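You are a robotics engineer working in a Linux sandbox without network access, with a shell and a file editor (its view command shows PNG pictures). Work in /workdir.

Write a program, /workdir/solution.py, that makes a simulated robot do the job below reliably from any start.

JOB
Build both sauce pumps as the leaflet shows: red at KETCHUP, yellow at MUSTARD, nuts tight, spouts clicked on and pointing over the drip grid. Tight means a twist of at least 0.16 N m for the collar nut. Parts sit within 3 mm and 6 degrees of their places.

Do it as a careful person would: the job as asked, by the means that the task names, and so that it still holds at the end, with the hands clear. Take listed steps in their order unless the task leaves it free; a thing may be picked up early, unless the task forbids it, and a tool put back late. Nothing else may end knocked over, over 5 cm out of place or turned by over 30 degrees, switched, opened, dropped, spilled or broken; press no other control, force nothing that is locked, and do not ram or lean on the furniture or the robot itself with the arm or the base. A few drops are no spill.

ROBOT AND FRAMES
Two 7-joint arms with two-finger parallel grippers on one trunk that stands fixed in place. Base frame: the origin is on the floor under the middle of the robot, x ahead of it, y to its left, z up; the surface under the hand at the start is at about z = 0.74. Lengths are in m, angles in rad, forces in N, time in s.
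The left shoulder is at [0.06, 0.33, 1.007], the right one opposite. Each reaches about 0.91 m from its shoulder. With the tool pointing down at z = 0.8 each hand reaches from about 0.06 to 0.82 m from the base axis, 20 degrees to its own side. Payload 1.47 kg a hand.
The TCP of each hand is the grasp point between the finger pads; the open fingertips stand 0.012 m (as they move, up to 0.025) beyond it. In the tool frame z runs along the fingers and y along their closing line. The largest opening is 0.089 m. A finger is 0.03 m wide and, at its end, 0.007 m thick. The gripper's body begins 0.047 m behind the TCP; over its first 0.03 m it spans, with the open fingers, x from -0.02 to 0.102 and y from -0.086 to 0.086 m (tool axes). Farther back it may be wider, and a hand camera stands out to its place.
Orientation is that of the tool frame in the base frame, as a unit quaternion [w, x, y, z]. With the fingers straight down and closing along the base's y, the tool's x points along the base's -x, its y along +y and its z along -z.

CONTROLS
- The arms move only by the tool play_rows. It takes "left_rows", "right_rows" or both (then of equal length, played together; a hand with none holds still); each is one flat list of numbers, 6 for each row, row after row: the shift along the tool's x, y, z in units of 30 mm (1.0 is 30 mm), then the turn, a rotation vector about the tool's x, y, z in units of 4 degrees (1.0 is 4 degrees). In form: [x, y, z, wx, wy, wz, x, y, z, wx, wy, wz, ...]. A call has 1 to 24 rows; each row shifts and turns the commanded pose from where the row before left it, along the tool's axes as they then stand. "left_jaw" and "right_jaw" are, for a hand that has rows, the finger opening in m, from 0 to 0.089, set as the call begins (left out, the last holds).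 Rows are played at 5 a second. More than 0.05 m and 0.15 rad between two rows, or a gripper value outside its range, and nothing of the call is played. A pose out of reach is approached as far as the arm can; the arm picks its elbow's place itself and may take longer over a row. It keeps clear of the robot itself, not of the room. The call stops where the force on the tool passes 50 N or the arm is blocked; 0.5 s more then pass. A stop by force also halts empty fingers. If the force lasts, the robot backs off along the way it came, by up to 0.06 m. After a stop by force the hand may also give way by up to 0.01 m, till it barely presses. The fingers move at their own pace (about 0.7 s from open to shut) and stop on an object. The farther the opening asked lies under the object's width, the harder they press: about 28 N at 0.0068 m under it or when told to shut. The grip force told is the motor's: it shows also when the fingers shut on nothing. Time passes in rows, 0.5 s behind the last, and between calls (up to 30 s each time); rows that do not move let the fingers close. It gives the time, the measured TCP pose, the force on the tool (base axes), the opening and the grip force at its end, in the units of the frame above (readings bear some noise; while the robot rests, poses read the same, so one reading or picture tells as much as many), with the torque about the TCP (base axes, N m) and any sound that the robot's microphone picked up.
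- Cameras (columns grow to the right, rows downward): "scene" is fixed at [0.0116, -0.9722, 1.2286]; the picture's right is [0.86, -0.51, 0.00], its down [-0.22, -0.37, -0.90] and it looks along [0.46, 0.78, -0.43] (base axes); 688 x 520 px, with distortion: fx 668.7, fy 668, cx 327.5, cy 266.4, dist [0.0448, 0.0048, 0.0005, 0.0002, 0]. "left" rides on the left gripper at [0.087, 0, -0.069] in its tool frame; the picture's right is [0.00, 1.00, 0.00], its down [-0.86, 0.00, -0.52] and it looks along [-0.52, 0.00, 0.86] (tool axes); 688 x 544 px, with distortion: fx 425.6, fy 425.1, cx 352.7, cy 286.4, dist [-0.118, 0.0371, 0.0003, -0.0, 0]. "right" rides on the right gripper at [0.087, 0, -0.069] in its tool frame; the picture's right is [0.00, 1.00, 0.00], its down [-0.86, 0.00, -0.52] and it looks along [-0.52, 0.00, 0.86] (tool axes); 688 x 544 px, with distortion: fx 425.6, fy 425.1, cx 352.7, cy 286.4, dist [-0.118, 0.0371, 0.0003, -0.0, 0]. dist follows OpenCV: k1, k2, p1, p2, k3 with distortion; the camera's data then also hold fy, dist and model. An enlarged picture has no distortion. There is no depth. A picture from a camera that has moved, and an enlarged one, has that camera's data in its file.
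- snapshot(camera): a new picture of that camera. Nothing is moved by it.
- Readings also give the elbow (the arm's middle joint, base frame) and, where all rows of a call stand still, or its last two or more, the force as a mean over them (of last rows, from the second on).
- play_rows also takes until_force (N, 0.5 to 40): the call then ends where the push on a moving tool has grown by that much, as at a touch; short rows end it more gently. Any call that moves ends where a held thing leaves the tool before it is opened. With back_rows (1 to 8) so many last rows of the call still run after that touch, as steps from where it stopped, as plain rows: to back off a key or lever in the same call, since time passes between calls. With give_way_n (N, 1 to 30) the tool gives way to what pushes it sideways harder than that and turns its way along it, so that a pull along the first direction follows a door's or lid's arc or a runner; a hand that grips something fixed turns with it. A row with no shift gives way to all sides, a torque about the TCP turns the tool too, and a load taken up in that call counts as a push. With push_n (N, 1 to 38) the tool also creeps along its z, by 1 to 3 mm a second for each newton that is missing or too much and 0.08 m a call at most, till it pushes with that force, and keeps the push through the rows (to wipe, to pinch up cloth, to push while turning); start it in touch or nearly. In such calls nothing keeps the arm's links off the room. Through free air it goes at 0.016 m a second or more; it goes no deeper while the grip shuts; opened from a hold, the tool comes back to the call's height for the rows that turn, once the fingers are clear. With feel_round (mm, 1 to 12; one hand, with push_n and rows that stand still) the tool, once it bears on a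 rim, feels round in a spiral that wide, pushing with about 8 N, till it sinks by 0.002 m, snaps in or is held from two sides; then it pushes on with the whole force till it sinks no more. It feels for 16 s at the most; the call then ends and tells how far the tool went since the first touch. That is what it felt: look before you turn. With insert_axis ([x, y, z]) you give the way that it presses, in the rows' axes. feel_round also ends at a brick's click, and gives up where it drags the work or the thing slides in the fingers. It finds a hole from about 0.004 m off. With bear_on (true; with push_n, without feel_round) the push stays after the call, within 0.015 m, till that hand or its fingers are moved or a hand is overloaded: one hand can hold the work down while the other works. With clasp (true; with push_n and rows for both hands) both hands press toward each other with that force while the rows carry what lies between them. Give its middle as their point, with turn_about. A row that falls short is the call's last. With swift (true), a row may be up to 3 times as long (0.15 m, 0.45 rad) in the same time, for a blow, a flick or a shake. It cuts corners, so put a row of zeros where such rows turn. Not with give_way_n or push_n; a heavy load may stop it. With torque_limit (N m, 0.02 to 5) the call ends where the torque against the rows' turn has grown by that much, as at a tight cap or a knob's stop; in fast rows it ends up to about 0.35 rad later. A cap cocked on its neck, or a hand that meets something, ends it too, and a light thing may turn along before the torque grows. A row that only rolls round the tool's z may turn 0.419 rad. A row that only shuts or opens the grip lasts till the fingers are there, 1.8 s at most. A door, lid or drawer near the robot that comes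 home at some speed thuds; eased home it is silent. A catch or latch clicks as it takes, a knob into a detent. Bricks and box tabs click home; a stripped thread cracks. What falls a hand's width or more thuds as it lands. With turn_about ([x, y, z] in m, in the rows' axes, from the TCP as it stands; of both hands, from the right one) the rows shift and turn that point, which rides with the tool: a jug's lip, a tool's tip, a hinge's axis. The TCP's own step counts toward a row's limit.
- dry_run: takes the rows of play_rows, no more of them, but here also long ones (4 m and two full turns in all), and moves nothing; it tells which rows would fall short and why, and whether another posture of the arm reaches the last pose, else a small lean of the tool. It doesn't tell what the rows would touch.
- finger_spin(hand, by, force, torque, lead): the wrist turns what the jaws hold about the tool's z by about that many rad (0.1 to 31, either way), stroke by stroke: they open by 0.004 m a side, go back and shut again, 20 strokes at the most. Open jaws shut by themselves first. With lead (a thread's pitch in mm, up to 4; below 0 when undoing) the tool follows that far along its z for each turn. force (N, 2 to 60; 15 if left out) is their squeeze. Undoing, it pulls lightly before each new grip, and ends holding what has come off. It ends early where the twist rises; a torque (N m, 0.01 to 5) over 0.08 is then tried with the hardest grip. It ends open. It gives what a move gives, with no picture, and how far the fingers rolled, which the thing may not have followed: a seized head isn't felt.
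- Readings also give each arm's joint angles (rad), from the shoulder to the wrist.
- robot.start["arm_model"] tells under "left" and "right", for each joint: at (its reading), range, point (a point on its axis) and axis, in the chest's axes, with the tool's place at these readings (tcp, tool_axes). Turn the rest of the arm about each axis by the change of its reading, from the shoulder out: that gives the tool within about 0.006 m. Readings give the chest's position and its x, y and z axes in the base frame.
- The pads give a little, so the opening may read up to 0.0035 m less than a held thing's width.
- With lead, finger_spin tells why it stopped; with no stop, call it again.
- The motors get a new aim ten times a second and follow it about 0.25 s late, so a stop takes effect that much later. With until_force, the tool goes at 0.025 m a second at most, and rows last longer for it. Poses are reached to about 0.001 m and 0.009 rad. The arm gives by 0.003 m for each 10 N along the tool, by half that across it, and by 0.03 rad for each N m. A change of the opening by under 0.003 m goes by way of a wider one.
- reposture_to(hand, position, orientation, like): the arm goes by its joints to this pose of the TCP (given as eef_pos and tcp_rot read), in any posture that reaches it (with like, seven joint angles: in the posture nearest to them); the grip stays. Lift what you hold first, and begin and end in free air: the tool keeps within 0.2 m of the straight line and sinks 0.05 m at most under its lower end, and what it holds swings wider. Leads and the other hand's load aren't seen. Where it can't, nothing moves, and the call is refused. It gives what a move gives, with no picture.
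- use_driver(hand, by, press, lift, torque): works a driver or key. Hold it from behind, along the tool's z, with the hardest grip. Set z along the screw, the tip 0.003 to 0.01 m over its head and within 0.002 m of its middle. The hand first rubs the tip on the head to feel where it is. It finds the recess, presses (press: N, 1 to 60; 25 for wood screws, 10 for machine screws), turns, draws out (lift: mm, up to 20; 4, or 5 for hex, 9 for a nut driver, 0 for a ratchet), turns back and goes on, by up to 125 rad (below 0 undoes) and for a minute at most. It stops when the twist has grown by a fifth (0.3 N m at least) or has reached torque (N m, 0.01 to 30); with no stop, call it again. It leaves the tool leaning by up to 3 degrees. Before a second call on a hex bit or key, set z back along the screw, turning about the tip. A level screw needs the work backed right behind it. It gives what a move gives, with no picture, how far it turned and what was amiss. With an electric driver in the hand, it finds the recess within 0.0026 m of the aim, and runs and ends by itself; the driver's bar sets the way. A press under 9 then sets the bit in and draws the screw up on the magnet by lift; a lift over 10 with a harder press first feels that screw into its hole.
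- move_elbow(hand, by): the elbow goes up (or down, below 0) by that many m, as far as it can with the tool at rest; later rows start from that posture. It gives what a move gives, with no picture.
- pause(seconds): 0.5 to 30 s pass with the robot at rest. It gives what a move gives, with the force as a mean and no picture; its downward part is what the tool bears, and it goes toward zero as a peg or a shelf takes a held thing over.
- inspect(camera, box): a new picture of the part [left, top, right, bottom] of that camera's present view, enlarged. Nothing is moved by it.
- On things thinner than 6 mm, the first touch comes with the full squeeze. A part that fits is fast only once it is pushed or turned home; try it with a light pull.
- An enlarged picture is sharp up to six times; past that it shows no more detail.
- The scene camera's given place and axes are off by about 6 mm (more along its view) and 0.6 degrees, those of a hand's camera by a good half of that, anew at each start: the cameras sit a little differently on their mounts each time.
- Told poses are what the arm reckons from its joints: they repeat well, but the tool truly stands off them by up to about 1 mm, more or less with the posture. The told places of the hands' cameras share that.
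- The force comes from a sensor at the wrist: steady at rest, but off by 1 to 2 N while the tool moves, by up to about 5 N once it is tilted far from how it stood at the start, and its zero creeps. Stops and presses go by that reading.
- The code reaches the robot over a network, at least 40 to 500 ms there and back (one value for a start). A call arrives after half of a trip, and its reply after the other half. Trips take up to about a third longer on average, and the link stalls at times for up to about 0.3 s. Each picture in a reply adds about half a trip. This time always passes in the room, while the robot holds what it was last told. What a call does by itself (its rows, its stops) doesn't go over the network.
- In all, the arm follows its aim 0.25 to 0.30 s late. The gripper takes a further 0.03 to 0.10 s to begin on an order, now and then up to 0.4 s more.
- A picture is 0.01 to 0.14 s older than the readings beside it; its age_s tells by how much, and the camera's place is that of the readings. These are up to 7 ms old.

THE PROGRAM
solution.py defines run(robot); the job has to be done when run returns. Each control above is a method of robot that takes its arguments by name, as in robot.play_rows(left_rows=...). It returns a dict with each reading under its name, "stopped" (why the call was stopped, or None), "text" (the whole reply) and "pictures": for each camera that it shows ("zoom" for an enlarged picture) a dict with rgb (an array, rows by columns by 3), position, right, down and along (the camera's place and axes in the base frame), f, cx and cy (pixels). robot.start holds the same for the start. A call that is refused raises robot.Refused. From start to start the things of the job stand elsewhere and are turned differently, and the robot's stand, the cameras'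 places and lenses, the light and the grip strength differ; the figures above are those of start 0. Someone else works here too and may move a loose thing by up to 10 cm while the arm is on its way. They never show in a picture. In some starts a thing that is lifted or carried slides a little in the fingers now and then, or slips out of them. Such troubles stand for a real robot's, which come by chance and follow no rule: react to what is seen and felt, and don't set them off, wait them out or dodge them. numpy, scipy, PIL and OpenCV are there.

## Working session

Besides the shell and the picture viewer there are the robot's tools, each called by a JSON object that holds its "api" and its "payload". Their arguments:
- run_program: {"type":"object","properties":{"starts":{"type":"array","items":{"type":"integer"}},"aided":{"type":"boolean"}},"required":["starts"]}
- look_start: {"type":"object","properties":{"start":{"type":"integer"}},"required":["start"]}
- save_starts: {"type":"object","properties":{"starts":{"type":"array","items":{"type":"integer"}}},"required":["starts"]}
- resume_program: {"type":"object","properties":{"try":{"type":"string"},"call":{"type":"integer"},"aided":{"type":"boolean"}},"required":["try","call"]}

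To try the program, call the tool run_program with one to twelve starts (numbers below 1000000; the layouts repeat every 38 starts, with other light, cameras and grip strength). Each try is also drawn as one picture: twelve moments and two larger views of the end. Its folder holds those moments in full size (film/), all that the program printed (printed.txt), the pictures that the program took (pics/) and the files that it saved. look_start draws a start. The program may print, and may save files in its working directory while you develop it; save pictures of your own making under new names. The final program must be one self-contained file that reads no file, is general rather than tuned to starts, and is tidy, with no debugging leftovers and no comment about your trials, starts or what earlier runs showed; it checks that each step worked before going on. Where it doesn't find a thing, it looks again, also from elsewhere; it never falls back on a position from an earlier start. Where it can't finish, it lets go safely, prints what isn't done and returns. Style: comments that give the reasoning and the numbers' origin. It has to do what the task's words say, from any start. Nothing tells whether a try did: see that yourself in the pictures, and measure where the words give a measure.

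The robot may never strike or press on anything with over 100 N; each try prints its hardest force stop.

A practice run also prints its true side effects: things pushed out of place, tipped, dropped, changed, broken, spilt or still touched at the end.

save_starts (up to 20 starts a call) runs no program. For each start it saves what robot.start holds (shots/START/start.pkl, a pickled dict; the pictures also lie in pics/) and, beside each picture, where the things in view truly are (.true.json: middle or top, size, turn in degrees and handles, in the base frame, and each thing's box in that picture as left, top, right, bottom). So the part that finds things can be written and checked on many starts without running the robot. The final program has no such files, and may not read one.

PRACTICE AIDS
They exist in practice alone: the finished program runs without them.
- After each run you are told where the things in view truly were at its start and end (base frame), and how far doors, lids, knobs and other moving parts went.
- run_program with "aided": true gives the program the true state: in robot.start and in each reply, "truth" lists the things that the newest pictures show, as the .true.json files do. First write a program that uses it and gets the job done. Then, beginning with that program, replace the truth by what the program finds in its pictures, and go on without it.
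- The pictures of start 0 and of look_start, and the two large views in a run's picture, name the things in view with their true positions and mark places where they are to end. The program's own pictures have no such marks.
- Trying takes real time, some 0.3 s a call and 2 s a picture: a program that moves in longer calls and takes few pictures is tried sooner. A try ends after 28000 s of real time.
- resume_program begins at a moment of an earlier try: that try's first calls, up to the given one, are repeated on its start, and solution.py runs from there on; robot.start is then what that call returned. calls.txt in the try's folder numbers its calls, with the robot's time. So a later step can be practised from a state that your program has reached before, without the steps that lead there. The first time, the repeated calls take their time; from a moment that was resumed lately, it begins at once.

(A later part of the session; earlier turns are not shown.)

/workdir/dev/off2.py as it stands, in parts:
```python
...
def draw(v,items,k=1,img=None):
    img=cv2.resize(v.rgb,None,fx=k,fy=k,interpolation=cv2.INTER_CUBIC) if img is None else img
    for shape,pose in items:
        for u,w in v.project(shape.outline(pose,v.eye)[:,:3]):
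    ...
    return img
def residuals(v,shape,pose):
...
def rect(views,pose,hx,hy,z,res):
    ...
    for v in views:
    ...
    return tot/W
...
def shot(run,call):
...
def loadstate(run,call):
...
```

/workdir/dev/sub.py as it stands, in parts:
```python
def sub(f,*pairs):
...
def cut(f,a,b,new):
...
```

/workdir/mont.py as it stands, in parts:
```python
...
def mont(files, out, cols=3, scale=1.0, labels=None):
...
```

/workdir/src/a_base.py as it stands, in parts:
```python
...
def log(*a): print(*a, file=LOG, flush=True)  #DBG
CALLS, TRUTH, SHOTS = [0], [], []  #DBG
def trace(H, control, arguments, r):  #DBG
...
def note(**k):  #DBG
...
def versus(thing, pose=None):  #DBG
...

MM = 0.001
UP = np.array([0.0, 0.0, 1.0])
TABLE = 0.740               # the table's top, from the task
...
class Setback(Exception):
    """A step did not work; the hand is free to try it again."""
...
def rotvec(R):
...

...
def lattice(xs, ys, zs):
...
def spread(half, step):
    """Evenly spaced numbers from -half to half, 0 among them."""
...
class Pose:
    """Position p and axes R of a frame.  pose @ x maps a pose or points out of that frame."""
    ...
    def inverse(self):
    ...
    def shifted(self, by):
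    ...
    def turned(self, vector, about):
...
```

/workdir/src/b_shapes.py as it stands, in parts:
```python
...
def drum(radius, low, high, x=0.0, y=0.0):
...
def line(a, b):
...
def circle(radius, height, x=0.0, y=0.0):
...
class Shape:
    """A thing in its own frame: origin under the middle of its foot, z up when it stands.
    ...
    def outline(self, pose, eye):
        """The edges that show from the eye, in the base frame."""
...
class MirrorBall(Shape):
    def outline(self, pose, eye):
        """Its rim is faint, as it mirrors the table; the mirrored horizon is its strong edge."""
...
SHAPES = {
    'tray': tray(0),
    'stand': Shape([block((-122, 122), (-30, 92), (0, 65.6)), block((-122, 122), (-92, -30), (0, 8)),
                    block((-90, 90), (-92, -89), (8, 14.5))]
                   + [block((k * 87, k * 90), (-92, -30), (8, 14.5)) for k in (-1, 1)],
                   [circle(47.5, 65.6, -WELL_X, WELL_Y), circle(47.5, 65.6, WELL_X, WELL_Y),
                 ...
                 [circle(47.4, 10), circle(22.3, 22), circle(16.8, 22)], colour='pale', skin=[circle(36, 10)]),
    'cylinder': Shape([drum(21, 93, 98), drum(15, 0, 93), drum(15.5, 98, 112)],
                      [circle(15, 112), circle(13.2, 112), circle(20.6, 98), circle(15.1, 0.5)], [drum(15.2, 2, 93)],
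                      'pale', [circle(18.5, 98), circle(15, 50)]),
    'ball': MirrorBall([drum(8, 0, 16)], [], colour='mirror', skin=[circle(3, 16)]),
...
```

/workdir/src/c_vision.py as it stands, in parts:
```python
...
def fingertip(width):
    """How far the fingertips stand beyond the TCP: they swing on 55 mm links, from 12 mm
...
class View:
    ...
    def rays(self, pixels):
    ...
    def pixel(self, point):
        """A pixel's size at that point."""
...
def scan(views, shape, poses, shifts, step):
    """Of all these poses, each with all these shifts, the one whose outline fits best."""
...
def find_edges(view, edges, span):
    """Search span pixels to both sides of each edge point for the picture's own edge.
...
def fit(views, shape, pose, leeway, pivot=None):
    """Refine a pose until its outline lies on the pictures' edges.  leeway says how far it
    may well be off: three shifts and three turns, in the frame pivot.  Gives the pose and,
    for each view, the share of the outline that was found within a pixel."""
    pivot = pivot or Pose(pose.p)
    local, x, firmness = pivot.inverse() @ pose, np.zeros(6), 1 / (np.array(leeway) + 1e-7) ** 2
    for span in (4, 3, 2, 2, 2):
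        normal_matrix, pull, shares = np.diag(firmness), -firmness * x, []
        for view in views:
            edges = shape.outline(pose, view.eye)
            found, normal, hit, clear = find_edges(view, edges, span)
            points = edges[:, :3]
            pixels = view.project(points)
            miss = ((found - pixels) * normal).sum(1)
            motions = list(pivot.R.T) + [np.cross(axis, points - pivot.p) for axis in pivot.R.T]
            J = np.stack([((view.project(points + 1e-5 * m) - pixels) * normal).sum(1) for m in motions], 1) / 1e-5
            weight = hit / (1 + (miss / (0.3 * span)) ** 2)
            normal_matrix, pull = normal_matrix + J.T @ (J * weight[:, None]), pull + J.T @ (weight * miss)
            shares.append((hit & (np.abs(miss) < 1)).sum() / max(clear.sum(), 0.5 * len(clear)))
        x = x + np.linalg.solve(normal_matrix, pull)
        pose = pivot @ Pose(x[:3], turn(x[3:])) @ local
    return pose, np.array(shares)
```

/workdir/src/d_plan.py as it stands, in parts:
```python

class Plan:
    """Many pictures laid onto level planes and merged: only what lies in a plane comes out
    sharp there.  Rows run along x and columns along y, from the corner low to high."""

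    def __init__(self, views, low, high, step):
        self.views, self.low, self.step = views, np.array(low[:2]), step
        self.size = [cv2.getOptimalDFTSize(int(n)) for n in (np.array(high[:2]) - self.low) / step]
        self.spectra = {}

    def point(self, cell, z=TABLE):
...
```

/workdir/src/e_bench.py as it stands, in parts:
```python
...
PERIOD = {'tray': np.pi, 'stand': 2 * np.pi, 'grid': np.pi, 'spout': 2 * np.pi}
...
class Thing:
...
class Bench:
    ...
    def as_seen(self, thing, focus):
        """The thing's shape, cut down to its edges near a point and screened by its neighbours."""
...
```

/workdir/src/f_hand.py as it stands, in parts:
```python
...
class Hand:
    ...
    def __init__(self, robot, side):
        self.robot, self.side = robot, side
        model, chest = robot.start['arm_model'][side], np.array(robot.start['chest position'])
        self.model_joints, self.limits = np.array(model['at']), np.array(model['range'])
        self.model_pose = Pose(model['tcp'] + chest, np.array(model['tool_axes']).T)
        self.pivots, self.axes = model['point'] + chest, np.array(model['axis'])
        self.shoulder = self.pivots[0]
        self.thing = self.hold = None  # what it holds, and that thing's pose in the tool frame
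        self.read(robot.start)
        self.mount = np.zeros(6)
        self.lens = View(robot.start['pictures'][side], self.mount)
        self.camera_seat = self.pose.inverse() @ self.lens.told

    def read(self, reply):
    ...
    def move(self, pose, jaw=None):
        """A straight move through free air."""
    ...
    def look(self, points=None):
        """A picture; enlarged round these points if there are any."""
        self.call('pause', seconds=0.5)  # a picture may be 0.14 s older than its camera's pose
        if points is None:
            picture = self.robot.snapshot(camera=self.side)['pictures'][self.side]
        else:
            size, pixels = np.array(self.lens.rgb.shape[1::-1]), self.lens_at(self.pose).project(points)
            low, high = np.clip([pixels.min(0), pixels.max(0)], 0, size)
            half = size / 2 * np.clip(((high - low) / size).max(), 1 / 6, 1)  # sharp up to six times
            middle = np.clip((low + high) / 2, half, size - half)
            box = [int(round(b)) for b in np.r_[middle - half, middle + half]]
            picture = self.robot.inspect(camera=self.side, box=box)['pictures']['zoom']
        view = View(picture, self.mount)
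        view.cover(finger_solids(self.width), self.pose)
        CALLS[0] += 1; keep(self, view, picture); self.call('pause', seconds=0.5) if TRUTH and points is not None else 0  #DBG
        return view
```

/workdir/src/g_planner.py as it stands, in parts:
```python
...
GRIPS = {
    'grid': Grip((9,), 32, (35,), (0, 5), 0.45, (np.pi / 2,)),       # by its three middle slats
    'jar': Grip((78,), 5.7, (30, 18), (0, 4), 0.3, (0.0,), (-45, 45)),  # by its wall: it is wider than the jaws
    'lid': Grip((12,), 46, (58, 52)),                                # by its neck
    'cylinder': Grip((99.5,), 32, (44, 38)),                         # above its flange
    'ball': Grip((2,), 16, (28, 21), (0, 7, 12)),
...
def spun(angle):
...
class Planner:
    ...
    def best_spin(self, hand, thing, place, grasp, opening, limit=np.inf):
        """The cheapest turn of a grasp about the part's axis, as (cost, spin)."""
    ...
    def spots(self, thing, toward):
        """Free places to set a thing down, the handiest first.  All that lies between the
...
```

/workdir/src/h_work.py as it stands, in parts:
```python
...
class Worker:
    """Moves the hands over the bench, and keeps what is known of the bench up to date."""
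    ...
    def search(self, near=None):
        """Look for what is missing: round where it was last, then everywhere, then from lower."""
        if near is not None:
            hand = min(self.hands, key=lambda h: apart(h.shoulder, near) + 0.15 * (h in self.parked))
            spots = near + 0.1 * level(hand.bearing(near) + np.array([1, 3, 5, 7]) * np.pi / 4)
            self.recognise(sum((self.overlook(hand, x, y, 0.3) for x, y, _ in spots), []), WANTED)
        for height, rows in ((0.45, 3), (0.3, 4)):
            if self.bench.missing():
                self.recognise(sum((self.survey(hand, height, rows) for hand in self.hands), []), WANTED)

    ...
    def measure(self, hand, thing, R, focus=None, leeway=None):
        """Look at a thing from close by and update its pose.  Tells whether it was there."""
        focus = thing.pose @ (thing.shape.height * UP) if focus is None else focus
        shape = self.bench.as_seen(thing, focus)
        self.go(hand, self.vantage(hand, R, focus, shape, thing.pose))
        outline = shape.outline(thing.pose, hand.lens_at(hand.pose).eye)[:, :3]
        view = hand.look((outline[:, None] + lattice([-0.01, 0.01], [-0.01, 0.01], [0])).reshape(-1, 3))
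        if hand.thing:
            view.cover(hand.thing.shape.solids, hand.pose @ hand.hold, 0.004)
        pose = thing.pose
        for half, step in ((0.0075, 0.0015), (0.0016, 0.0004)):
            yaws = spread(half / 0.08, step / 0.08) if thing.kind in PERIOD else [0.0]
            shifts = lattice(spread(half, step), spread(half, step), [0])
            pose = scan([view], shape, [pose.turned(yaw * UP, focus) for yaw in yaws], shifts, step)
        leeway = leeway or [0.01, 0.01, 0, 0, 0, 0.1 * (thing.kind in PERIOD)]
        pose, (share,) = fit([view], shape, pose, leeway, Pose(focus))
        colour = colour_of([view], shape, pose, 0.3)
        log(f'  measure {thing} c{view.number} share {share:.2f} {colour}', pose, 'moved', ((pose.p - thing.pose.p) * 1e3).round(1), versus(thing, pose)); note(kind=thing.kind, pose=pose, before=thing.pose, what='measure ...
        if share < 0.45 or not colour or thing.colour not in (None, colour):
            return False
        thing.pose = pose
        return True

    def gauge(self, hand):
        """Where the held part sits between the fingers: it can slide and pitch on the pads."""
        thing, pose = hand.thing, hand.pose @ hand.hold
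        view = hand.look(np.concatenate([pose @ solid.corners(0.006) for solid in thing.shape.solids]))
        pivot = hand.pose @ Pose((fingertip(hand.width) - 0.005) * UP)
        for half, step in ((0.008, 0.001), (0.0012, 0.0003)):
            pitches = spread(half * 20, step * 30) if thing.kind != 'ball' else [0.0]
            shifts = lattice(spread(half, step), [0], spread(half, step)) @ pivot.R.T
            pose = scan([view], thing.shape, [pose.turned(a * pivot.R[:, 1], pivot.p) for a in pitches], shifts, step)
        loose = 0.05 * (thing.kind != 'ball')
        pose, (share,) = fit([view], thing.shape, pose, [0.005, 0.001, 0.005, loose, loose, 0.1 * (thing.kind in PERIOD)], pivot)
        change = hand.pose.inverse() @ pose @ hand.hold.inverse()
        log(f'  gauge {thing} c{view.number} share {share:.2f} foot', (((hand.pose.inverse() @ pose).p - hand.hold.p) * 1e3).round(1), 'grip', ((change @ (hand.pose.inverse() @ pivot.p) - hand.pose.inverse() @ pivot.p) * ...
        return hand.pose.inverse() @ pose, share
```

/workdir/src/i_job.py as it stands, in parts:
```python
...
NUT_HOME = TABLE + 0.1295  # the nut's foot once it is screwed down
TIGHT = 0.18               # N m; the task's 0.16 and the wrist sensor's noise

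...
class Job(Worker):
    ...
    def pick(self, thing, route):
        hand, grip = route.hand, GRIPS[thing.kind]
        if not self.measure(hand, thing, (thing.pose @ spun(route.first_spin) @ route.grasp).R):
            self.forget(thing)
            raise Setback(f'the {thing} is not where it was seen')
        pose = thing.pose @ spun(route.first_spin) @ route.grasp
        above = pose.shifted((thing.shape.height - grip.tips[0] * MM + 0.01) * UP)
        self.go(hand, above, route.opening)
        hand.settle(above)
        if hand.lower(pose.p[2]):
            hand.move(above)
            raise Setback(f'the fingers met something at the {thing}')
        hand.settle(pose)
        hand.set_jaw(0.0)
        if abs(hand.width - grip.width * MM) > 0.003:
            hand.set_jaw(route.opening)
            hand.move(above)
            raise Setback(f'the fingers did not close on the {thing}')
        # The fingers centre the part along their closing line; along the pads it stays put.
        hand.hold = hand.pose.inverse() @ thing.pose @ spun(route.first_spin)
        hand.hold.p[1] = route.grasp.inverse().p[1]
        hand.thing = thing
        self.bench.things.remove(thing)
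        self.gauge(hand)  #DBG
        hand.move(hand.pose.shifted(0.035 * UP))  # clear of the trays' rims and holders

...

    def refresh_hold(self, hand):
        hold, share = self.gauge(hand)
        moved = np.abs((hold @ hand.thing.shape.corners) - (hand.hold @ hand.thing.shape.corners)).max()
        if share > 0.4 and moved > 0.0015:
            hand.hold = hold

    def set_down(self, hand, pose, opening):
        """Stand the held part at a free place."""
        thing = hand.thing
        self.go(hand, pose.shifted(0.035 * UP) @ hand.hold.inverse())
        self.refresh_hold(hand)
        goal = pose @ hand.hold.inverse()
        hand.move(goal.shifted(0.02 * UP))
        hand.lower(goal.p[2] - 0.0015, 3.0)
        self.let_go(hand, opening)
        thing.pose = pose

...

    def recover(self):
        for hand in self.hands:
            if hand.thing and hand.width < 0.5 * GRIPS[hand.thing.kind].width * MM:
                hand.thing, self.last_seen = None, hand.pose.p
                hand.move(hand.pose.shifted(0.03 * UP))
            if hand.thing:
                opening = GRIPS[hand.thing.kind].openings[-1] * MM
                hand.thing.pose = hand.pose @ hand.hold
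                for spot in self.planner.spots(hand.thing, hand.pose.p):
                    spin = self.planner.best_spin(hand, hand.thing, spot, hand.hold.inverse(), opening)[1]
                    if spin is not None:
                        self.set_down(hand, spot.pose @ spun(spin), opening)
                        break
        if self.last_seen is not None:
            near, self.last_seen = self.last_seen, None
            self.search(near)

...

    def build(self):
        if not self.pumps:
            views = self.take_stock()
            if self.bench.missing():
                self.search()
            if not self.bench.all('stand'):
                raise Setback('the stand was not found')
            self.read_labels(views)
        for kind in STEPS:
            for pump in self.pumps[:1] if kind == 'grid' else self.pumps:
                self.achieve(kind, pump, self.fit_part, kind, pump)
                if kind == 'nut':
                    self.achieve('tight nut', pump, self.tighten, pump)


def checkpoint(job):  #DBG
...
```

View /workdir/tmp.png

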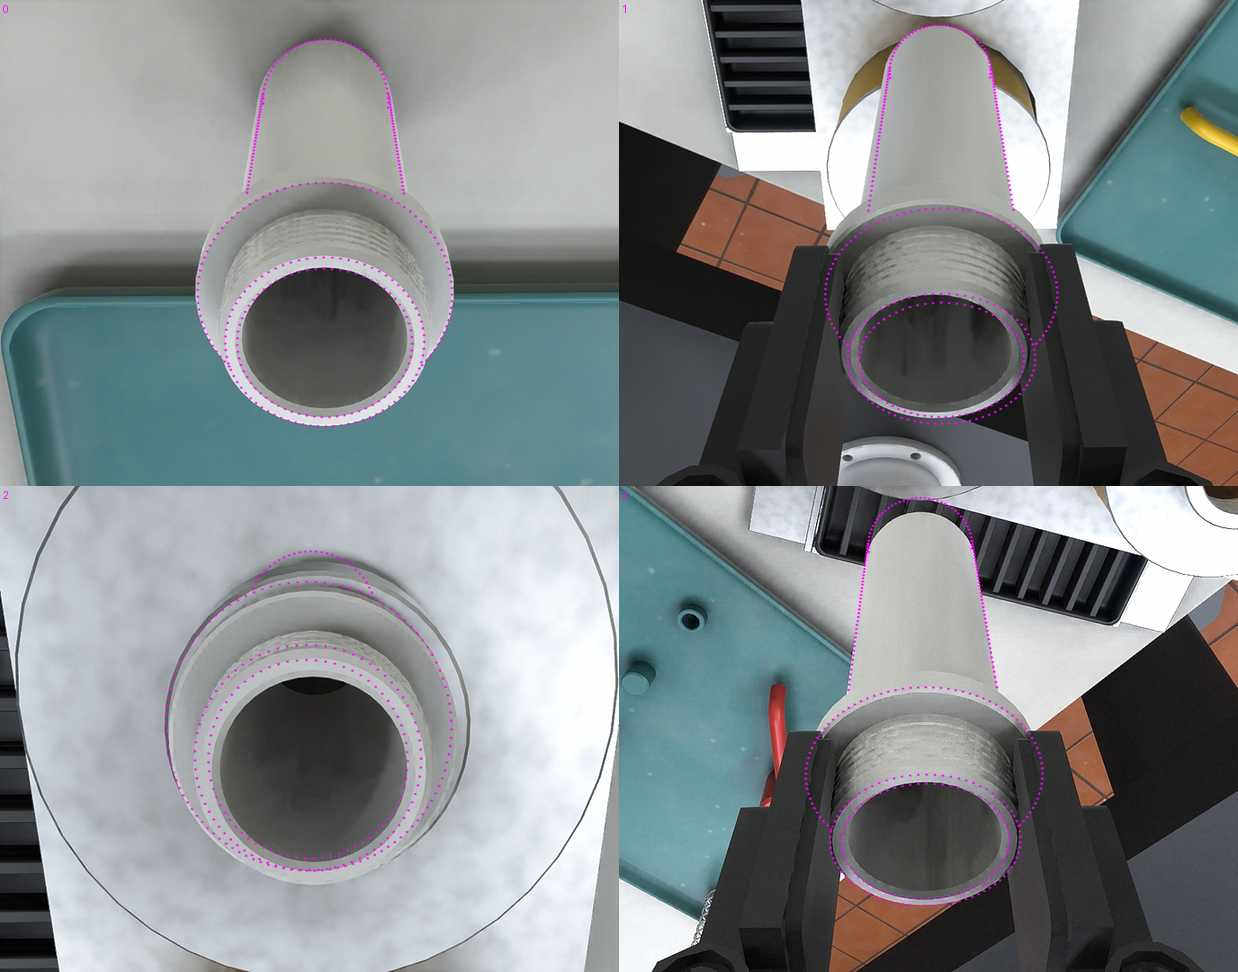

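```bash
cd /workdir; cat > dev/t15.py <<'EOF'
exec(open('/workdir/dev/off2.py').read())
ims=[]
for c,z in ((238,112),(265,112),(422,112),(265,98)):
    v=shot('023',c); P=Pose(*v.s['pose'])
    if c==265: P=Pose([0.523,-0.136,0.771])
    im=rect([v],Pose(P.p),0.025,0.025,z*1e-3,0.0001)
    im=np.ascontiguousarray(np.clip(im,0,255).astype(np.uint8))
    for x in range(-25,26):
        cv2.line(im,(250+x*10,247 if x%5 else 243),(250+x*10,253 if x%5 else 257),(255,0,255),1); cv2.line(im,(247 if x%5 else 243,250+x*10),(253 if x%5 else 257,250+x*10),(255,0,255),1)
    ims.append(im)
mont(ims,'tmp.png',2,1.2)
EOF
python3 dev/t15.py; ls runs; ls runs/0{12,13,14,15,16,17,18,19,20}* | head -60
```

```text
002_start0
003_start0
004_start0
005_start0
006_start0
006_start10
006_start17
007_start0
008_start0
008_start17
009_start0
010_start0
011_start0
012_start0
013_start0
014_start0
015_start0
016_start0
017_start0
018_start0
019_start0
020_start0
021_start0
021_start1
021_start10
021_start17
021_start18
021_start2
021_start3
021_start4
021_start5
021_start6
021_start7
021_start9
022_start0
022_start2
022_start9
023_start9
runs/012_start0:
calls.txt
film
film.png
log.txt
pics
printed.txt
solution.py
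v001_right_plunger.pkl
v002_right_nut.pkl
v003_right_lifted.pkl
v004_right_above.pkl
v005_scene_a.pkl
v006_scene_b.pkl
v007_scene_c.pkl
v008_scene_c.pkl
v009_scene_c.pkl

runs/013_start0:
calls.txt
film
film.png
log.txt
pics
printed.txt
solution.py
v001_right_plunger.pkl
v002_right_nut.pkl
v003_right_lifted.pkl
v004_right_above.pkl
v005_scene_a.pkl
v006_scene_c.pkl
v007_scene_c.pkl
v008_scene_c.pkl

runs/014_start0:
calls.txt
film
film.png
log.txt
pics
printed.txt
solution.py
v001_scene_a.pkl
v002_scene_a.pkl
v003_scene_a.pkl
v004_scene_a.pkl
v005_scene_a.pkl
v006_scene_a.pkl

runs/015_start0:
calls.txt
film
film.png
log.txt
pics
printed.txt
solution.py
v001_scene_a.pkl
v002_scene_a.pkl
```

View /workdir/tmp.png

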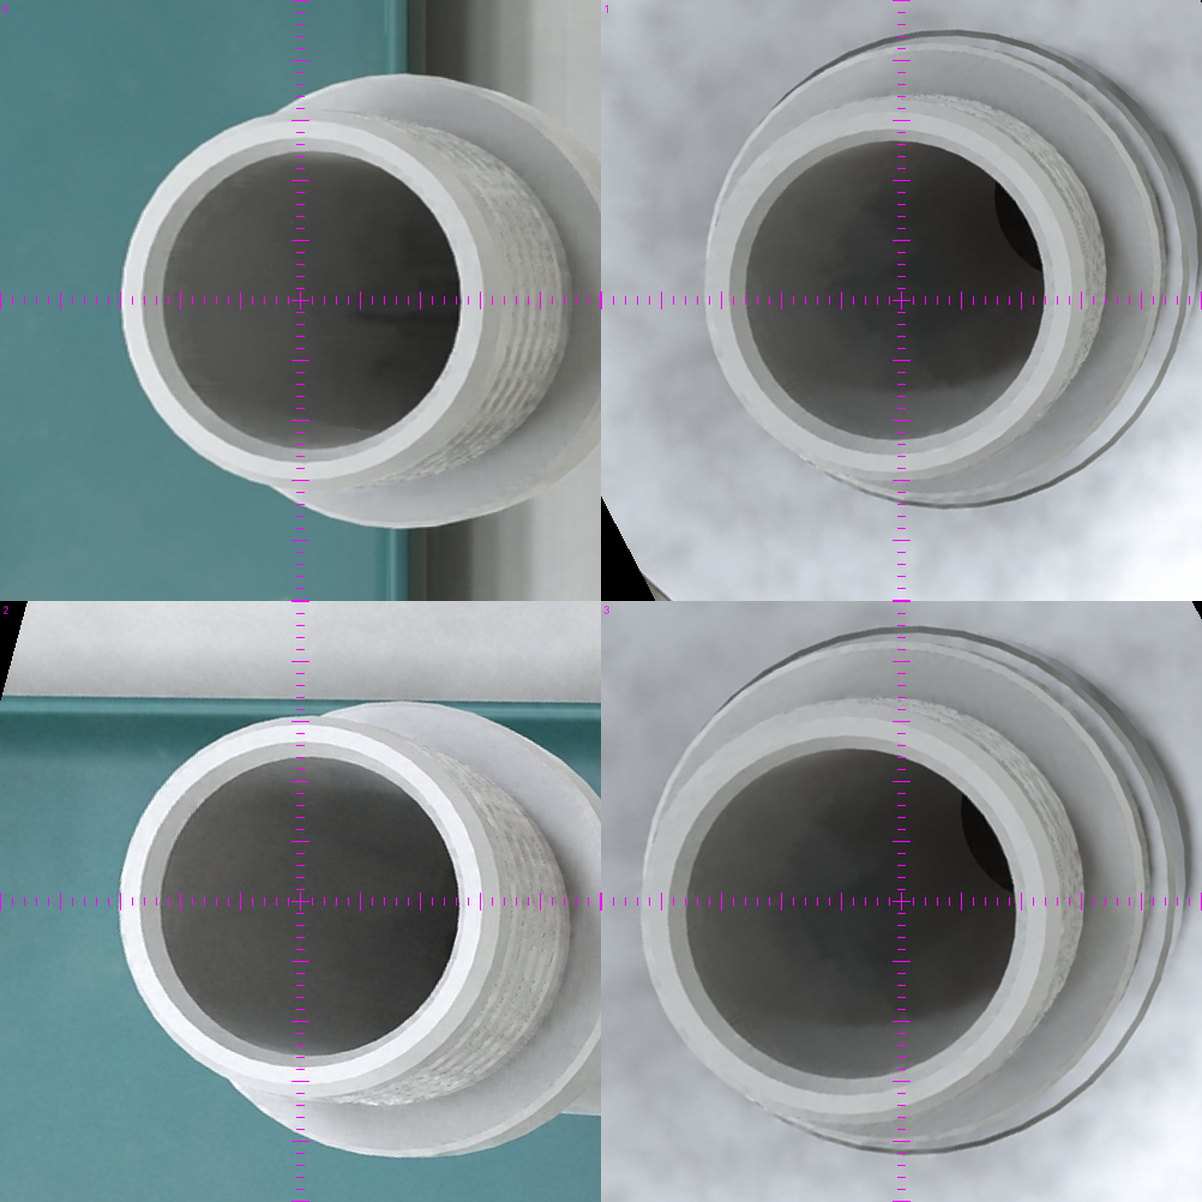

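```bash
cd /workdir; ls runs/021_start9 | grep pkl | sed 's/v[0-9]*_//' | sort | uniq -c | tr '\n' ' '; echo; ls runs/022_start9 | grep pkl | sed 's/v[0-9]*_//' | sort | uniq -c| tr '\n' ' '; echo; for r in 007 008 009 010 011 012 016 017 018 019 020; do echo $r: $(ls runs/${r}_start0 | grep pkl | tr '\n' ' '); done | cut -c1-900; ls dev
```

```text
      4 left_cal.pkl       7 left_survey.pkl       4 right_cal.pkl       8 right_survey.pkl       1 start.pkl       1 truth.pkl 
      1 start.pkl 
007:
008: v001_left_start.pkl v002_right_start.pkl v003_right_survey.pkl v004_left_survey.pkl v005_left_survey.pkl v006_left_survey.pkl v007_left_survey.pkl v008_right_survey.pkl v009_right_survey.pkl v010_right_survey.pkl v011_right_cal.pkl v012_right_cal.pkl v013_right_cal.pkl v014_right_cal.pkl v015_right_survey.pkl v016_left_cal.pkl v017_left_cal.pkl v018_left_cal.pkl v019_left_cal.pkl v020_left_survey.pkl
009: start0.pkl v001_right_grid.pkl v002_right_gripped.pkl v003_right_lifted.pkl v004_right_above.pkl v005_right_done.pkl v006_right_well.pkl v007_right_jar.pkl v008_right_gripped.pkl v009_right_lifted.pkl v010_right_above.pkl v011_right_jar.pkl v012_right_lid.pkl v013_right_gripped.pkl v014_right_lifted.pkl v015_right_above.pkl v016_right_lid.pkl v017_right_cylinder.pkl v018_right_gripped.pkl v019_right_lifted.pkl v020_right_above.pkl v021_right_cylinder.pkl v022_right_ball.pkl v023_right_gripped.pkl v024_right_lifted.pkl v025_right_above.pkl v026_right_done.pkl v027_right_spring.pkl v028_right_gripped.pkl v029_right_lifted.pkl v030_right_above.pkl v031_right_done.pkl v032_right_plunger.pkl v033_right_gripped.pkl v034_right_lifted.pkl v035_right_above.pkl v036_right_done.pkl
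010: v001_right_lifted.pkl v002_right_above.pkl v003_right_done.pkl v004_right_well.pkl v005_right_jar.pkl v006_right_lifted.pkl v007_right_above.pkl v008_right_jar.pkl v009_right_lid.pkl v010_right_lifted.pkl v011_right_above.pkl v012_right_lid.pkl v013_right_cylinder.pkl v014_right_lifted.pkl v015_right_above.pkl v016_right_cylinder.pkl v017_right_lifted.pkl v018_right_above.pkl v019_right_done.pkl v020_right_spring.pkl v021_right_lifted.pkl v022_right_above.pkl v023_right_done.pkl v024_right_plunger.pkl v025_right_lifted.pkl v026_right_above.pkl v027_right_done.pkl
011: v001_right_cylinder.pkl v002_right_lifted.pkl v003_right_above.pkl v004_right_done.pkl v005_right_spring.pkl v006_right_lifted.pkl v007_right_above.pkl v008_right_done.pkl v009_right_plunger.pkl v010_right_lifted.pkl v011_right_above.pkl v012_right_done.pkl
012: v001_right_plunger.pkl v002_right_nut.pkl v003_right_lifted.pkl v004_right_above.pkl v005_scene_a.pkl v006_scene_b.pkl v007_scene_c.pkl v008_scene_c.pkl v009_scene_c.pkl
016: v001_scene_a.pkl v002_scene_a.pkl v003_scene_a.pkl v004_scene_a.pkl v005_scene_a.pkl v006_scene_a.pkl v007_scene_a.pkl
017: v001_scene_a.pkl v002_scene_a.pkl v003_scene_a.pkl
018:
019: v001_right_plunger.pkl v002_right_ring.pkl v003_right_lifted.pkl v004_right_above.pkl v005_scene_a.pkl v006_right_plunger.pkl v007_right_spout.pkl v008_right_lifted.pkl v009_right_above.pkl v010_scene_a.pkl v011_scene_a.pkl v012_scene_a.pkl v013_scene_a.pkl v014_scene_a.pkl
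020: v001_scene_a.pkl v002_scene_a.pkl v003_scene_a.pkl v004_scene_a.pkl v005_scene_a.pkl
avg.pkl
base.py
cal1.py
core0.py
d0_left.npy
d0_right.npy
e1.py
e10.py
e11.py
e12.py
e13.py
e14.py
e15.py
e2.py
e3.py
e4.py
e5.py
e6.py
e7.py
e8.py
e9.py
lay.py
lg.sh
log.txt
m1.py
mk.sh
mounts.pkl
mounts46.35.pkl
mounts46.5.pkl
mv.py
off.py
off2.py
sub.py
t1.py
t10.py
t11.py
t12.py
t13.py
t14.py
t15.py
t16.py
t2.py
t3.py
t4.py
t5.py
t6.py
t7.py
t8.py
t9.py
tools.py
vis0.py
x0.py
```

```bash
cd /workdir; cat dev/sub.py; cat > /tmp/ed.py <<'EOF'
exec(open('dev/sub.py').read())
sub('b_shapes.py',
("""    'cylinder': Shape([drum(21, 93, 98), drum(15, 0, 93), drum(15.5, 98, 112)],
                      [circle(15, 112), circle(13.2, 112), circle(20.6, 98), circle(15.1, 0.5)], [drum(15.2, 2, 93)],
""","""    'cylinder': Shape([drum(21, 93, 97.7), drum(15, 0, 93), drum(16, 98, 110.4)],
                      [circle(15, 112), circle(13.5, 112), circle(12.5, 110.5), circle(16, 110), circle(21, 97.3),
                       circle(15.1, 0.5)], [drum(15.2, 2, 93)],
"""))
sub('c_vision.py',
("""    for each view, the share of the outline that was found within a pixel.\"\"\"""","""    for each view, the share of the outline that was found within a pixel or 0.3 mm.\"\"\""""),
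("""            shares.append((hit & (np.abs(miss) < 1)).sum() / max(clear.sum(), 0.5 * len(clear)))""",
"""            close = np.abs(miss) < max(1, 0.0003 / view.pixel(points.mean(0)))
            shares.append((hit & close).sum() / max(clear.sum(), 0.5 * len(clear)))"""),
("""class Plan:
""","""def imprint(view, shape, pose):
    \"\"\"Those edges of a shape that the picture shows, moved to just where it shows them.\"\"\"
    edges = shape.outline(pose, view.eye)
    found, _, hit, _ = find_edges(view, edges, 3)
    ranges = np.linalg.norm(edges[:, :3] - view.eye, axis=1, keepdims=True)
    return np.c_[view.eye + view.rays(found) * ranges, edges[:, 3:]][hit]


class Plan:
"""))
sub('f_hand.py',
("""            half = size / 2 * np.clip(((high - low) / size).max(), 1 / 6, 1)  # sharp up to six times
""","""            least = 0.00018 / self.lens.pixel(points.mean(0))  # finer pixels show more than the shapes know
            half = size / 2 * np.clip(((high - low) / size).max(), min(least, 1), 1)
"""),
("""        self.thing = self.hold = None  # what it holds, and that thing's pose in the tool frame
""","""        self.thing = self.hold = None  # what it holds, and that thing's pose in the tool frame
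        self.likeness = None           # that thing's edges as they showed when it was gripped
"""))
cut('h_work.py',"    def gauge(self, hand):",None,'''    def find_held(self, hand, shape):
        """A picture of the held part, and the pose in which a shape fits it there.  On the pads
        the part can slide and pitch, but hardly move otherwise."""
        pose, round_all_over = hand.pose @ hand.hold, hand.thing.kind == 'ball'
        view = hand.look(np.concatenate([pose @ solid.corners(0.008) for solid in shape.solids]))
        pivot = hand.pose @ Pose((fingertip(hand.width) - 0.005) * UP)
        for half, step in ((0.01, 0.001), (0.0012, 0.0003)):
            pitches = [0.0] if round_all_over else spread(half * 20, step * 30)
            shifts = lattice(spread(half, step), [0], spread(half, step)) @ pivot.R.T
            pose = scan([view], shape, [pose.turned(a * pivot.R[:, 1], pivot.p) for a in pitches], shifts, step)
        turns = [0, 0, 0] if round_all_over else [0.01, 0.05, 0.02 * (hand.thing.kind in PERIOD)]
        pose, (share,) = fit([view], shape, pose, [0.005, 0.0005, 0.005, *turns], pivot)
        change = hand.pose.inverse() @ pose @ hand.hold.inverse()  #DBG
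        log(f'  held {hand.thing} c{view.number} share {share:.2f} foot', (((hand.pose.inverse() @ pose).p - hand.hold.p) * 1e3).round(1), 'grip', ((change @ (hand.pose.inverse() @ pivot.p) - hand.pose.inverse() @ pivot.p) * 1e3).round(1), 'turn', np.degrees(rotvec(change.R)).round(1), 'fit', versus(hand.thing, pose), 'dead', versus(hand.thing, hand.pose @ hand.hold)); note(kind=hand.thing.kind, pose=pose, before=hand.pose @ hand.hold, what='ref' if shape is hand.thing.shape else 'gauge', share=share)  #DBG
        return view, pose, share

    def memorise(self, hand):
        """Note how the part looks in the fingers while its pose is still known."""
        shape, known = hand.thing.shape, hand.pose @ hand.hold
        view, pose, _ = self.find_held(hand, shape)
        rows = imprint(view, shape, pose)
        hand.likeness = Shape(shape.solids, [np.c_[known.inverse() @ rows[:, :3], rows[:, 3:] @ known.R]])

    def gauge(self, hand):
        """Follow a slide in the fingers.  Under a millimetre the picture is no surer than the grip."""
        if len(hand.likeness.edges[0]) > 20:
            _, pose, share = self.find_held(hand, hand.likeness)
            hold, corners = hand.pose.inverse() @ pose, hand.thing.shape.corners
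            if share > 0.45 and np.abs(hold @ corners - hand.hold @ corners).max() > 0.001:
                hand.hold = hold
''')
sub('h_work.py',
("""        if share < 0.45 or not colour or thing.colour not in (None, colour):
""","""        if LENIENT and (off := truth_off(thing, thing.pose)) is not None and np.linalg.norm(off[:2]) < 0.008 and abs(off[2]) < 0.003 and (share < 0.45 or not colour or np.linalg.norm(truth_off(thing, pose)[:2]) > 0.0028):  #DBG
            log('  LENIENT', off * 1e3); thing.pose = thing.pose.shifted(off * [1, 1, 0] + [-0.0004, 0.0008, 0]); return True  #DBG
        if share < 0.45 or not colour or thing.colour not in (None, colour):
"""))
sub('a_base.py',
("""MM = 0.001
""","""LENIENT = True  #DBG
def truth_off(thing, pose):  #DBG
    c = pose @ ((thing.shape.corners.min(0) + thing.shape.corners.max(0)) / 2)  #DBG
    T = [t['centre'] - c for t in TRUTH if {'lid': 'pump lid', 'ring': 'portion'}.get(thing.kind, thing.kind) in t['name']]  #DBG
    return min(T, key=np.linalg.norm) if T else None  #DBG
MM = 0.001
"""))
sub('i_job.py',
("""        self.gauge(hand)  #DBG
""","""        self.memorise(hand)
"""))
cut('i_job.py',"    def refresh_hold(self, hand):","    def set_down(","")
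s=open('src/i_job.py').read().replace('self.refresh_hold(hand)','self.gauge(hand)'); open('src/i_job.py','w').write(s)
EOF
python3 /tmp/ed.py; tail -5 src/h_work.py; grep -n "gauge" src/i_job.py
```

```text
def sub(f,*pairs):
    f='/workdir/src/'+f; s=open(f).read()
    for a,b in pairs:
        assert a in s,(f,a)
        s=s.replace(a,b)
    open(f,'w').write(s)
def cut(f,a,b,new):
    f='/workdir/src/'+f; s=open(f).read(); i=s.index(a); j=s.index(b,i) if b else len(s)
    open(f,'w').write(s[:i]+new+s[j:])
        loose = 0.05 * (thing.kind != 'ball')
        pose, (share,) = fit([view], thing.shape, pose, [0.005, 0.001, 0.005, loose, loose, 0.1 * (thing.kind in PERIOD)], pivot)
        change = hand.pose.inverse() @ pose @ hand.hold.inverse()
        log(f'  gauge {thing} c{view.number} share {share:.2f} foot', (((hand.pose.inverse() @ pose).p - hand.hold.p) * 1e3).round(1), 'grip', ((change @ (hand.pose.inverse() @ pivot.p) - hand.pose.inverse() @ pivot.p) * 1e3).round(1), 'turn', np.degrees(rotvec(change.R)).round(1), 'fit', versus(thing, pose), 'dead', versus(thing, hand.pose @ hand.hold)); note(kind=thing.kind, pose=pose, before=hand.pose @ hand.hold, what='gauge', share=share)  #DBG
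        return hand.pose.inverse() @ pose, share
97:        self.gauge(hand)  #DBG
112:        hold, share = self.gauge(hand)Traceback (most recent call last):
  File "/tmp/ed.py", line 9, in <module>
    sub('c_vision.py',
    ~~~^^^^^^^^^^^^^^^
    ("""    for each view, the share of the outline that was found within a pixel.\"\"\"""","""    for each view, the share of the outline that was found within a pixel or 0.3 mm.\"\"\""""),
    ^^^^^^^^^^^^^^^^^^^^^^^^^^^^^^^^^^^^^^^^^^^^^^^^^^^^^^^^^^^^^^^^^^^^^^^^^^^^^^^^^^^^^^^^^^^^^^^^^^^^^^^^^^^^^^^^^^^^^^^^^^^^^^^^^^^^^^^^^^^^^^^^^^^^^^^^^^^^^^^^^^^^^^^^^^^^^^^^^^^^^^^^^^
    ...<12 lines>...
    class Plan:
    ^^^^^^^^^^^
    """))
    ^^^^^
  File "<string>", line 4, in sub
AssertionError: ('/workdir/src/c_vision.py', 'class Plan:\n')
```

```bash
cd /workdir; python3 - <<'EOF'
s=open('/tmp/ed.py').read()
i=s.index("sub('b_shapes.py'"); j=s.index("sub('c_vision.py'")
s=s[:i]+s[j:]
a=s.index('("""class Plan:'); b=s.index("sub('f_hand.py'")
s=s[:a]+""")
open('src/c_vision.py','a').write('''

def imprint(view, shape, pose):
    \"\"\"Those edges of a shape that the picture shows, moved to just where it shows them.\"\"\"
    edges = shape.outline(pose, view.eye)
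    found, _, hit, _ = find_edges(view, edges, 3)
    ranges = np.linalg.norm(edges[:, :3] - view.eye, axis=1, keepdims=True)
    return np.c_[view.eye + view.rays(found) * ranges, edges[:, 3:]][hit]
''')
"""+s[b:]
exec(s)
cut('i_job.py',"    def recover(self):","    def build(self):",'''    def empty_hands(self):
        for hand in self.hands:
            if hand.thing and hand.width < 0.5 * GRIPS[hand.thing.kind].width * MM:
                hand.thing, self.last_seen = None, hand.pose.p
                hand.move(hand.pose.shifted(0.03 * UP))
            if hand.thing:
                opening = GRIPS[hand.thing.kind].openings[-1] * MM
                hand.thing.pose = hand.pose @ hand.hold
                for spot in self.planner.spots(hand.thing, hand.pose.p):
                    spin = self.planner.best_spin(hand, hand.thing, spot, hand.hold.inverse(), opening)[1]
                    if spin is not None:
                        self.set_down(hand, spot.pose @ spun(spin), opening)
                        break

    def recover(self):
        self.empty_hands()
        if self.last_seen is not None:
            near, self.last_seen = self.last_seen, None
            self.search(near)

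    def achieve(self, name, pump, action, *arguments):
        """Repeat an action until the pump has that part.  A round may only clear the way."""
        log(f'STEP {name} {pump.colour} c{CALLS[0]} cpu {time.process_time():.0f} wall {time.time() - T0:.0f}'); checkpoint(self)  #DBG
        setbacks = 0
        for _ in range(15):
            if name in pump.parts or setbacks == PATIENCE:
                break
            try:
                self.recover()
                action(*arguments)
            except Setback as setback:
                log('SETBACK', setback)  #DBG
                print(f'{name} of the {pump.colour} pump: {setback}')
                setbacks += 1
        if name not in pump.parts:
            raise Setback(f'gave up on the {name} of the {pump.colour} pump')

''')
sub('i_job.py',("""TIGHT = 0.18 ""","""PATIENCE = 6               # setbacks at one step before it is given up
PATIENCE = 2  #DBG
TIGHT = 0.18 """))
sub('a_base.py',("CALLS, TRUTH, SHOTS = [0], [], []  #DBG","CALLS, TRUTH, SHOTS, T0 = [0], [], [], time.time()  #DBG"))
sub('h_work.py',("""        for height, rows in ((0.45, 3), (0.3, 4)):
""","""        for height, rows in ((0.45, 3), (0.3, 4)):
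            if LENIENT and near is not None: break  #DBG
"""))
EOF
cat > dev/t15.py <<'EOF'
exec(open('/workdir/dev/off2.py').read())
ims=[]
for c in (238,265,422):
    v=shot('023',c); P=Pose(*v.s['before']); shape=SHAPES['cylinder']
    if c==265: shape=loadstate('023',234).bench.as_seen(Thing('cylinder',P),P.p+0.112*UP)
    for half, step in ((0.0075, 0.0015), (0.0016, 0.0004)):
        P=scan([v],shape,[P],lattice(spread(half, step), spread(half, step), [0]),step)
    P,q=fit([v],shape,P,[.01,.01,0,0,0,0]); print(c,P,q,v.pixel(P.p+.1*UP)*1e3,residuals(v,shape,P))
# differential gauge
class H: pass
W=Worker.__new__(Worker)
for kind,cs in (('jar',(122,132)),('jar',(154,164)),('lid',(185,193)),('lid',(215,224)),('cylinder',(246,254)),('cylinder',(429,438,454,470))):
    h=H(); h.thing=Thing(kind,Pose())
    for k,c in enumerate(cs):
        v=shot('023',c); TRUTH[:]=[]; h.pose=v.tool; h.width=v.width; h.look=lambda p,v=v:v
        note=lambda **k:0
        if k==0: h.hold=v.tool.inverse()@Pose(*v.s['before']); W.memorise(h)
        else: W.gauge(h)
EOF
python3 dev/t15.py
```

```text
238 [735.8 -388.7 740.0 y0.0 t0.0] [0.8306] 0.14453007676328508 +0.09±0.13(78/78) -0.07±0.16(70/70) +0.06±0.10(65/65) +0.24±0.26(79/83) +0.01±0.10(71/80) -0.07±0.30(40/42) +0.34±0.14(65/66)
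265 [523.3 -134.3 771.0 y28.1 t0.0] [0.5926] 0.13393159896758164 -0.01±0.18(56/78) +0.02±0.18(52/70) +0.01±0.23(29/65) -0.00±0.20(64/83) +0.01±0.20(86/109) - -
422 [514.5 236.9 744.0 y0.0 t0.0] [0.8884] 0.1317031166675179 +0.10±0.12(78/78) -0.06±0.16(70/70) +0.08±0.08(65/65) +0.06±0.28(81/83) +0.08±0.09(79/79) -0.03±0.29(20/23) +0.23±0.26(62/68)
  held jar c122 share 0.92 foot [-2.6 -0.5  1.1] grip [-2.1  0.2  1.5] turn [ 0.5 -0.4 -0. ] fit  dead 
  held jar c132 share 0.79 foot [-1.8  0.   0.2] grip [7.2 0.1 0.7] turn [ 0.1 -6.2 -0. ] fit  dead 
  held jar c154 share 0.91 foot [-1.6 -0.4  1.1] grip [-1.1 -1.1  1.5] turn [-0.5 -0.4  0. ] fit  dead 
  held jar c164 share 0.60 foot [14.5 -0.6 -4.9] grip [ 6.4 -0.2 -4.8] turn [0.3 5.7 0. ] fit  dead 
  held lid c185 share 0.66 foot [ 0.  -0.6  0.1] grip [ 0.1 -0.4  0.1] turn [ 0.5 -0.2  0. ] fit  dead 
  held lid c193 share 0.91 foot [-0.2  0.3  0. ] grip [-0.2  0.3  0. ] turn [ 0.  0. -0.] fit  dead 
  held lid c215 share 0.89 foot [-0.1  0.2 -0. ] grip [-0.1  0.2 -0. ] turn [-0.2 -0.1  0. ] fit  dead 
  held lid c224 share 0.98 foot [0.2 0.2 0.1] grip [0.2 0.2 0.1] turn [ 0.   0.1 -0. ] fit  dead 
  held cylinder c246 share 0.79 foot [ 2.5  0.  -0.4] grip [ 0.6 -0.3 -0.4] turn [-0.2  1.  -0. ] fit  dead 
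  held cylinder c254 share 0.72 foot [-2.2  0.4  1.3] grip [-0.8 -0.5  1.4] turn [-0.5 -0.8  0. ] fit  dead 
  held cylinder c429 share 0.58 foot [2.9 0.1 0.1] grip [-0.6 -0.1  0.1] turn [-0.1  1.9 -0. ] fit  dead 
  held cylinder c438 share 0.88 foot [ 1.9  0.3 -0.7] grip [ 0.8  0.6 -0.7] turn [0.2 0.6 0. ] fit  dead 
  held cylinder c454 share 0.83 foot [ 4.9  0.5 -0.3] grip [-0.7  0.  -0. ] turn [-0.2  3.1 -0. ] fit  dead 
  held cylinder c470 share 0.84 foot [-2.8  0.5 -0.4] grip [ 0.4 -0.1 -0.5] turn [-0.3 -1.8  0. ] fit  dead 
```

```bash
cd /workdir; cat > dev/t15.py <<'EOF'
exec(open('/workdir/dev/off2.py').read())
ims=[]
class H: pass
W=Worker.__new__(Worker)
for kind,cs in (('jar',(122,132)),('jar',(154,164)),('cylinder',(246,254))):
    h=H(); h.thing=Thing(kind,Pose())
    for k,c in enumerate(cs):
        v=shot('023',c); TRUTH[:]=[]; h.pose=v.tool; h.width=v.width; h.look=lambda p,v=v:v
        note=lambda **k:0
        if k==0: h.hold=v.tool.inverse()@Pose(*v.s['before']); W.memorise(h)
        ims.append(draw(v,[(h.likeness,h.pose@h.hold)]))
        print(fit([v],h.likeness,h.pose@h.hold,[0]*6)[1])
mont(ims,'tmp.png',2,0.85)
EOF
python3 dev/t15.py
```

```text
  held jar c122 share 0.92 foot [-2.6 -0.5  1.1] grip [-2.1  0.2  1.5] turn [ 0.5 -0.4 -0. ] fit  dead 
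[0.9286]
[0.3214]
  held jar c154 share 0.91 foot [-1.6 -0.4  1.1] grip [-1.1 -1.1  1.5] turn [-0.5 -0.4  0. ] fit  dead 
[1.]
[0.2]
  held cylinder c246 share 0.79 foot [ 2.5  0.  -0.4] grip [ 0.6 -0.3 -0.4] turn [-0.2  1.  -0. ] fit  dead 
[0.9936]
[0.4936]
```

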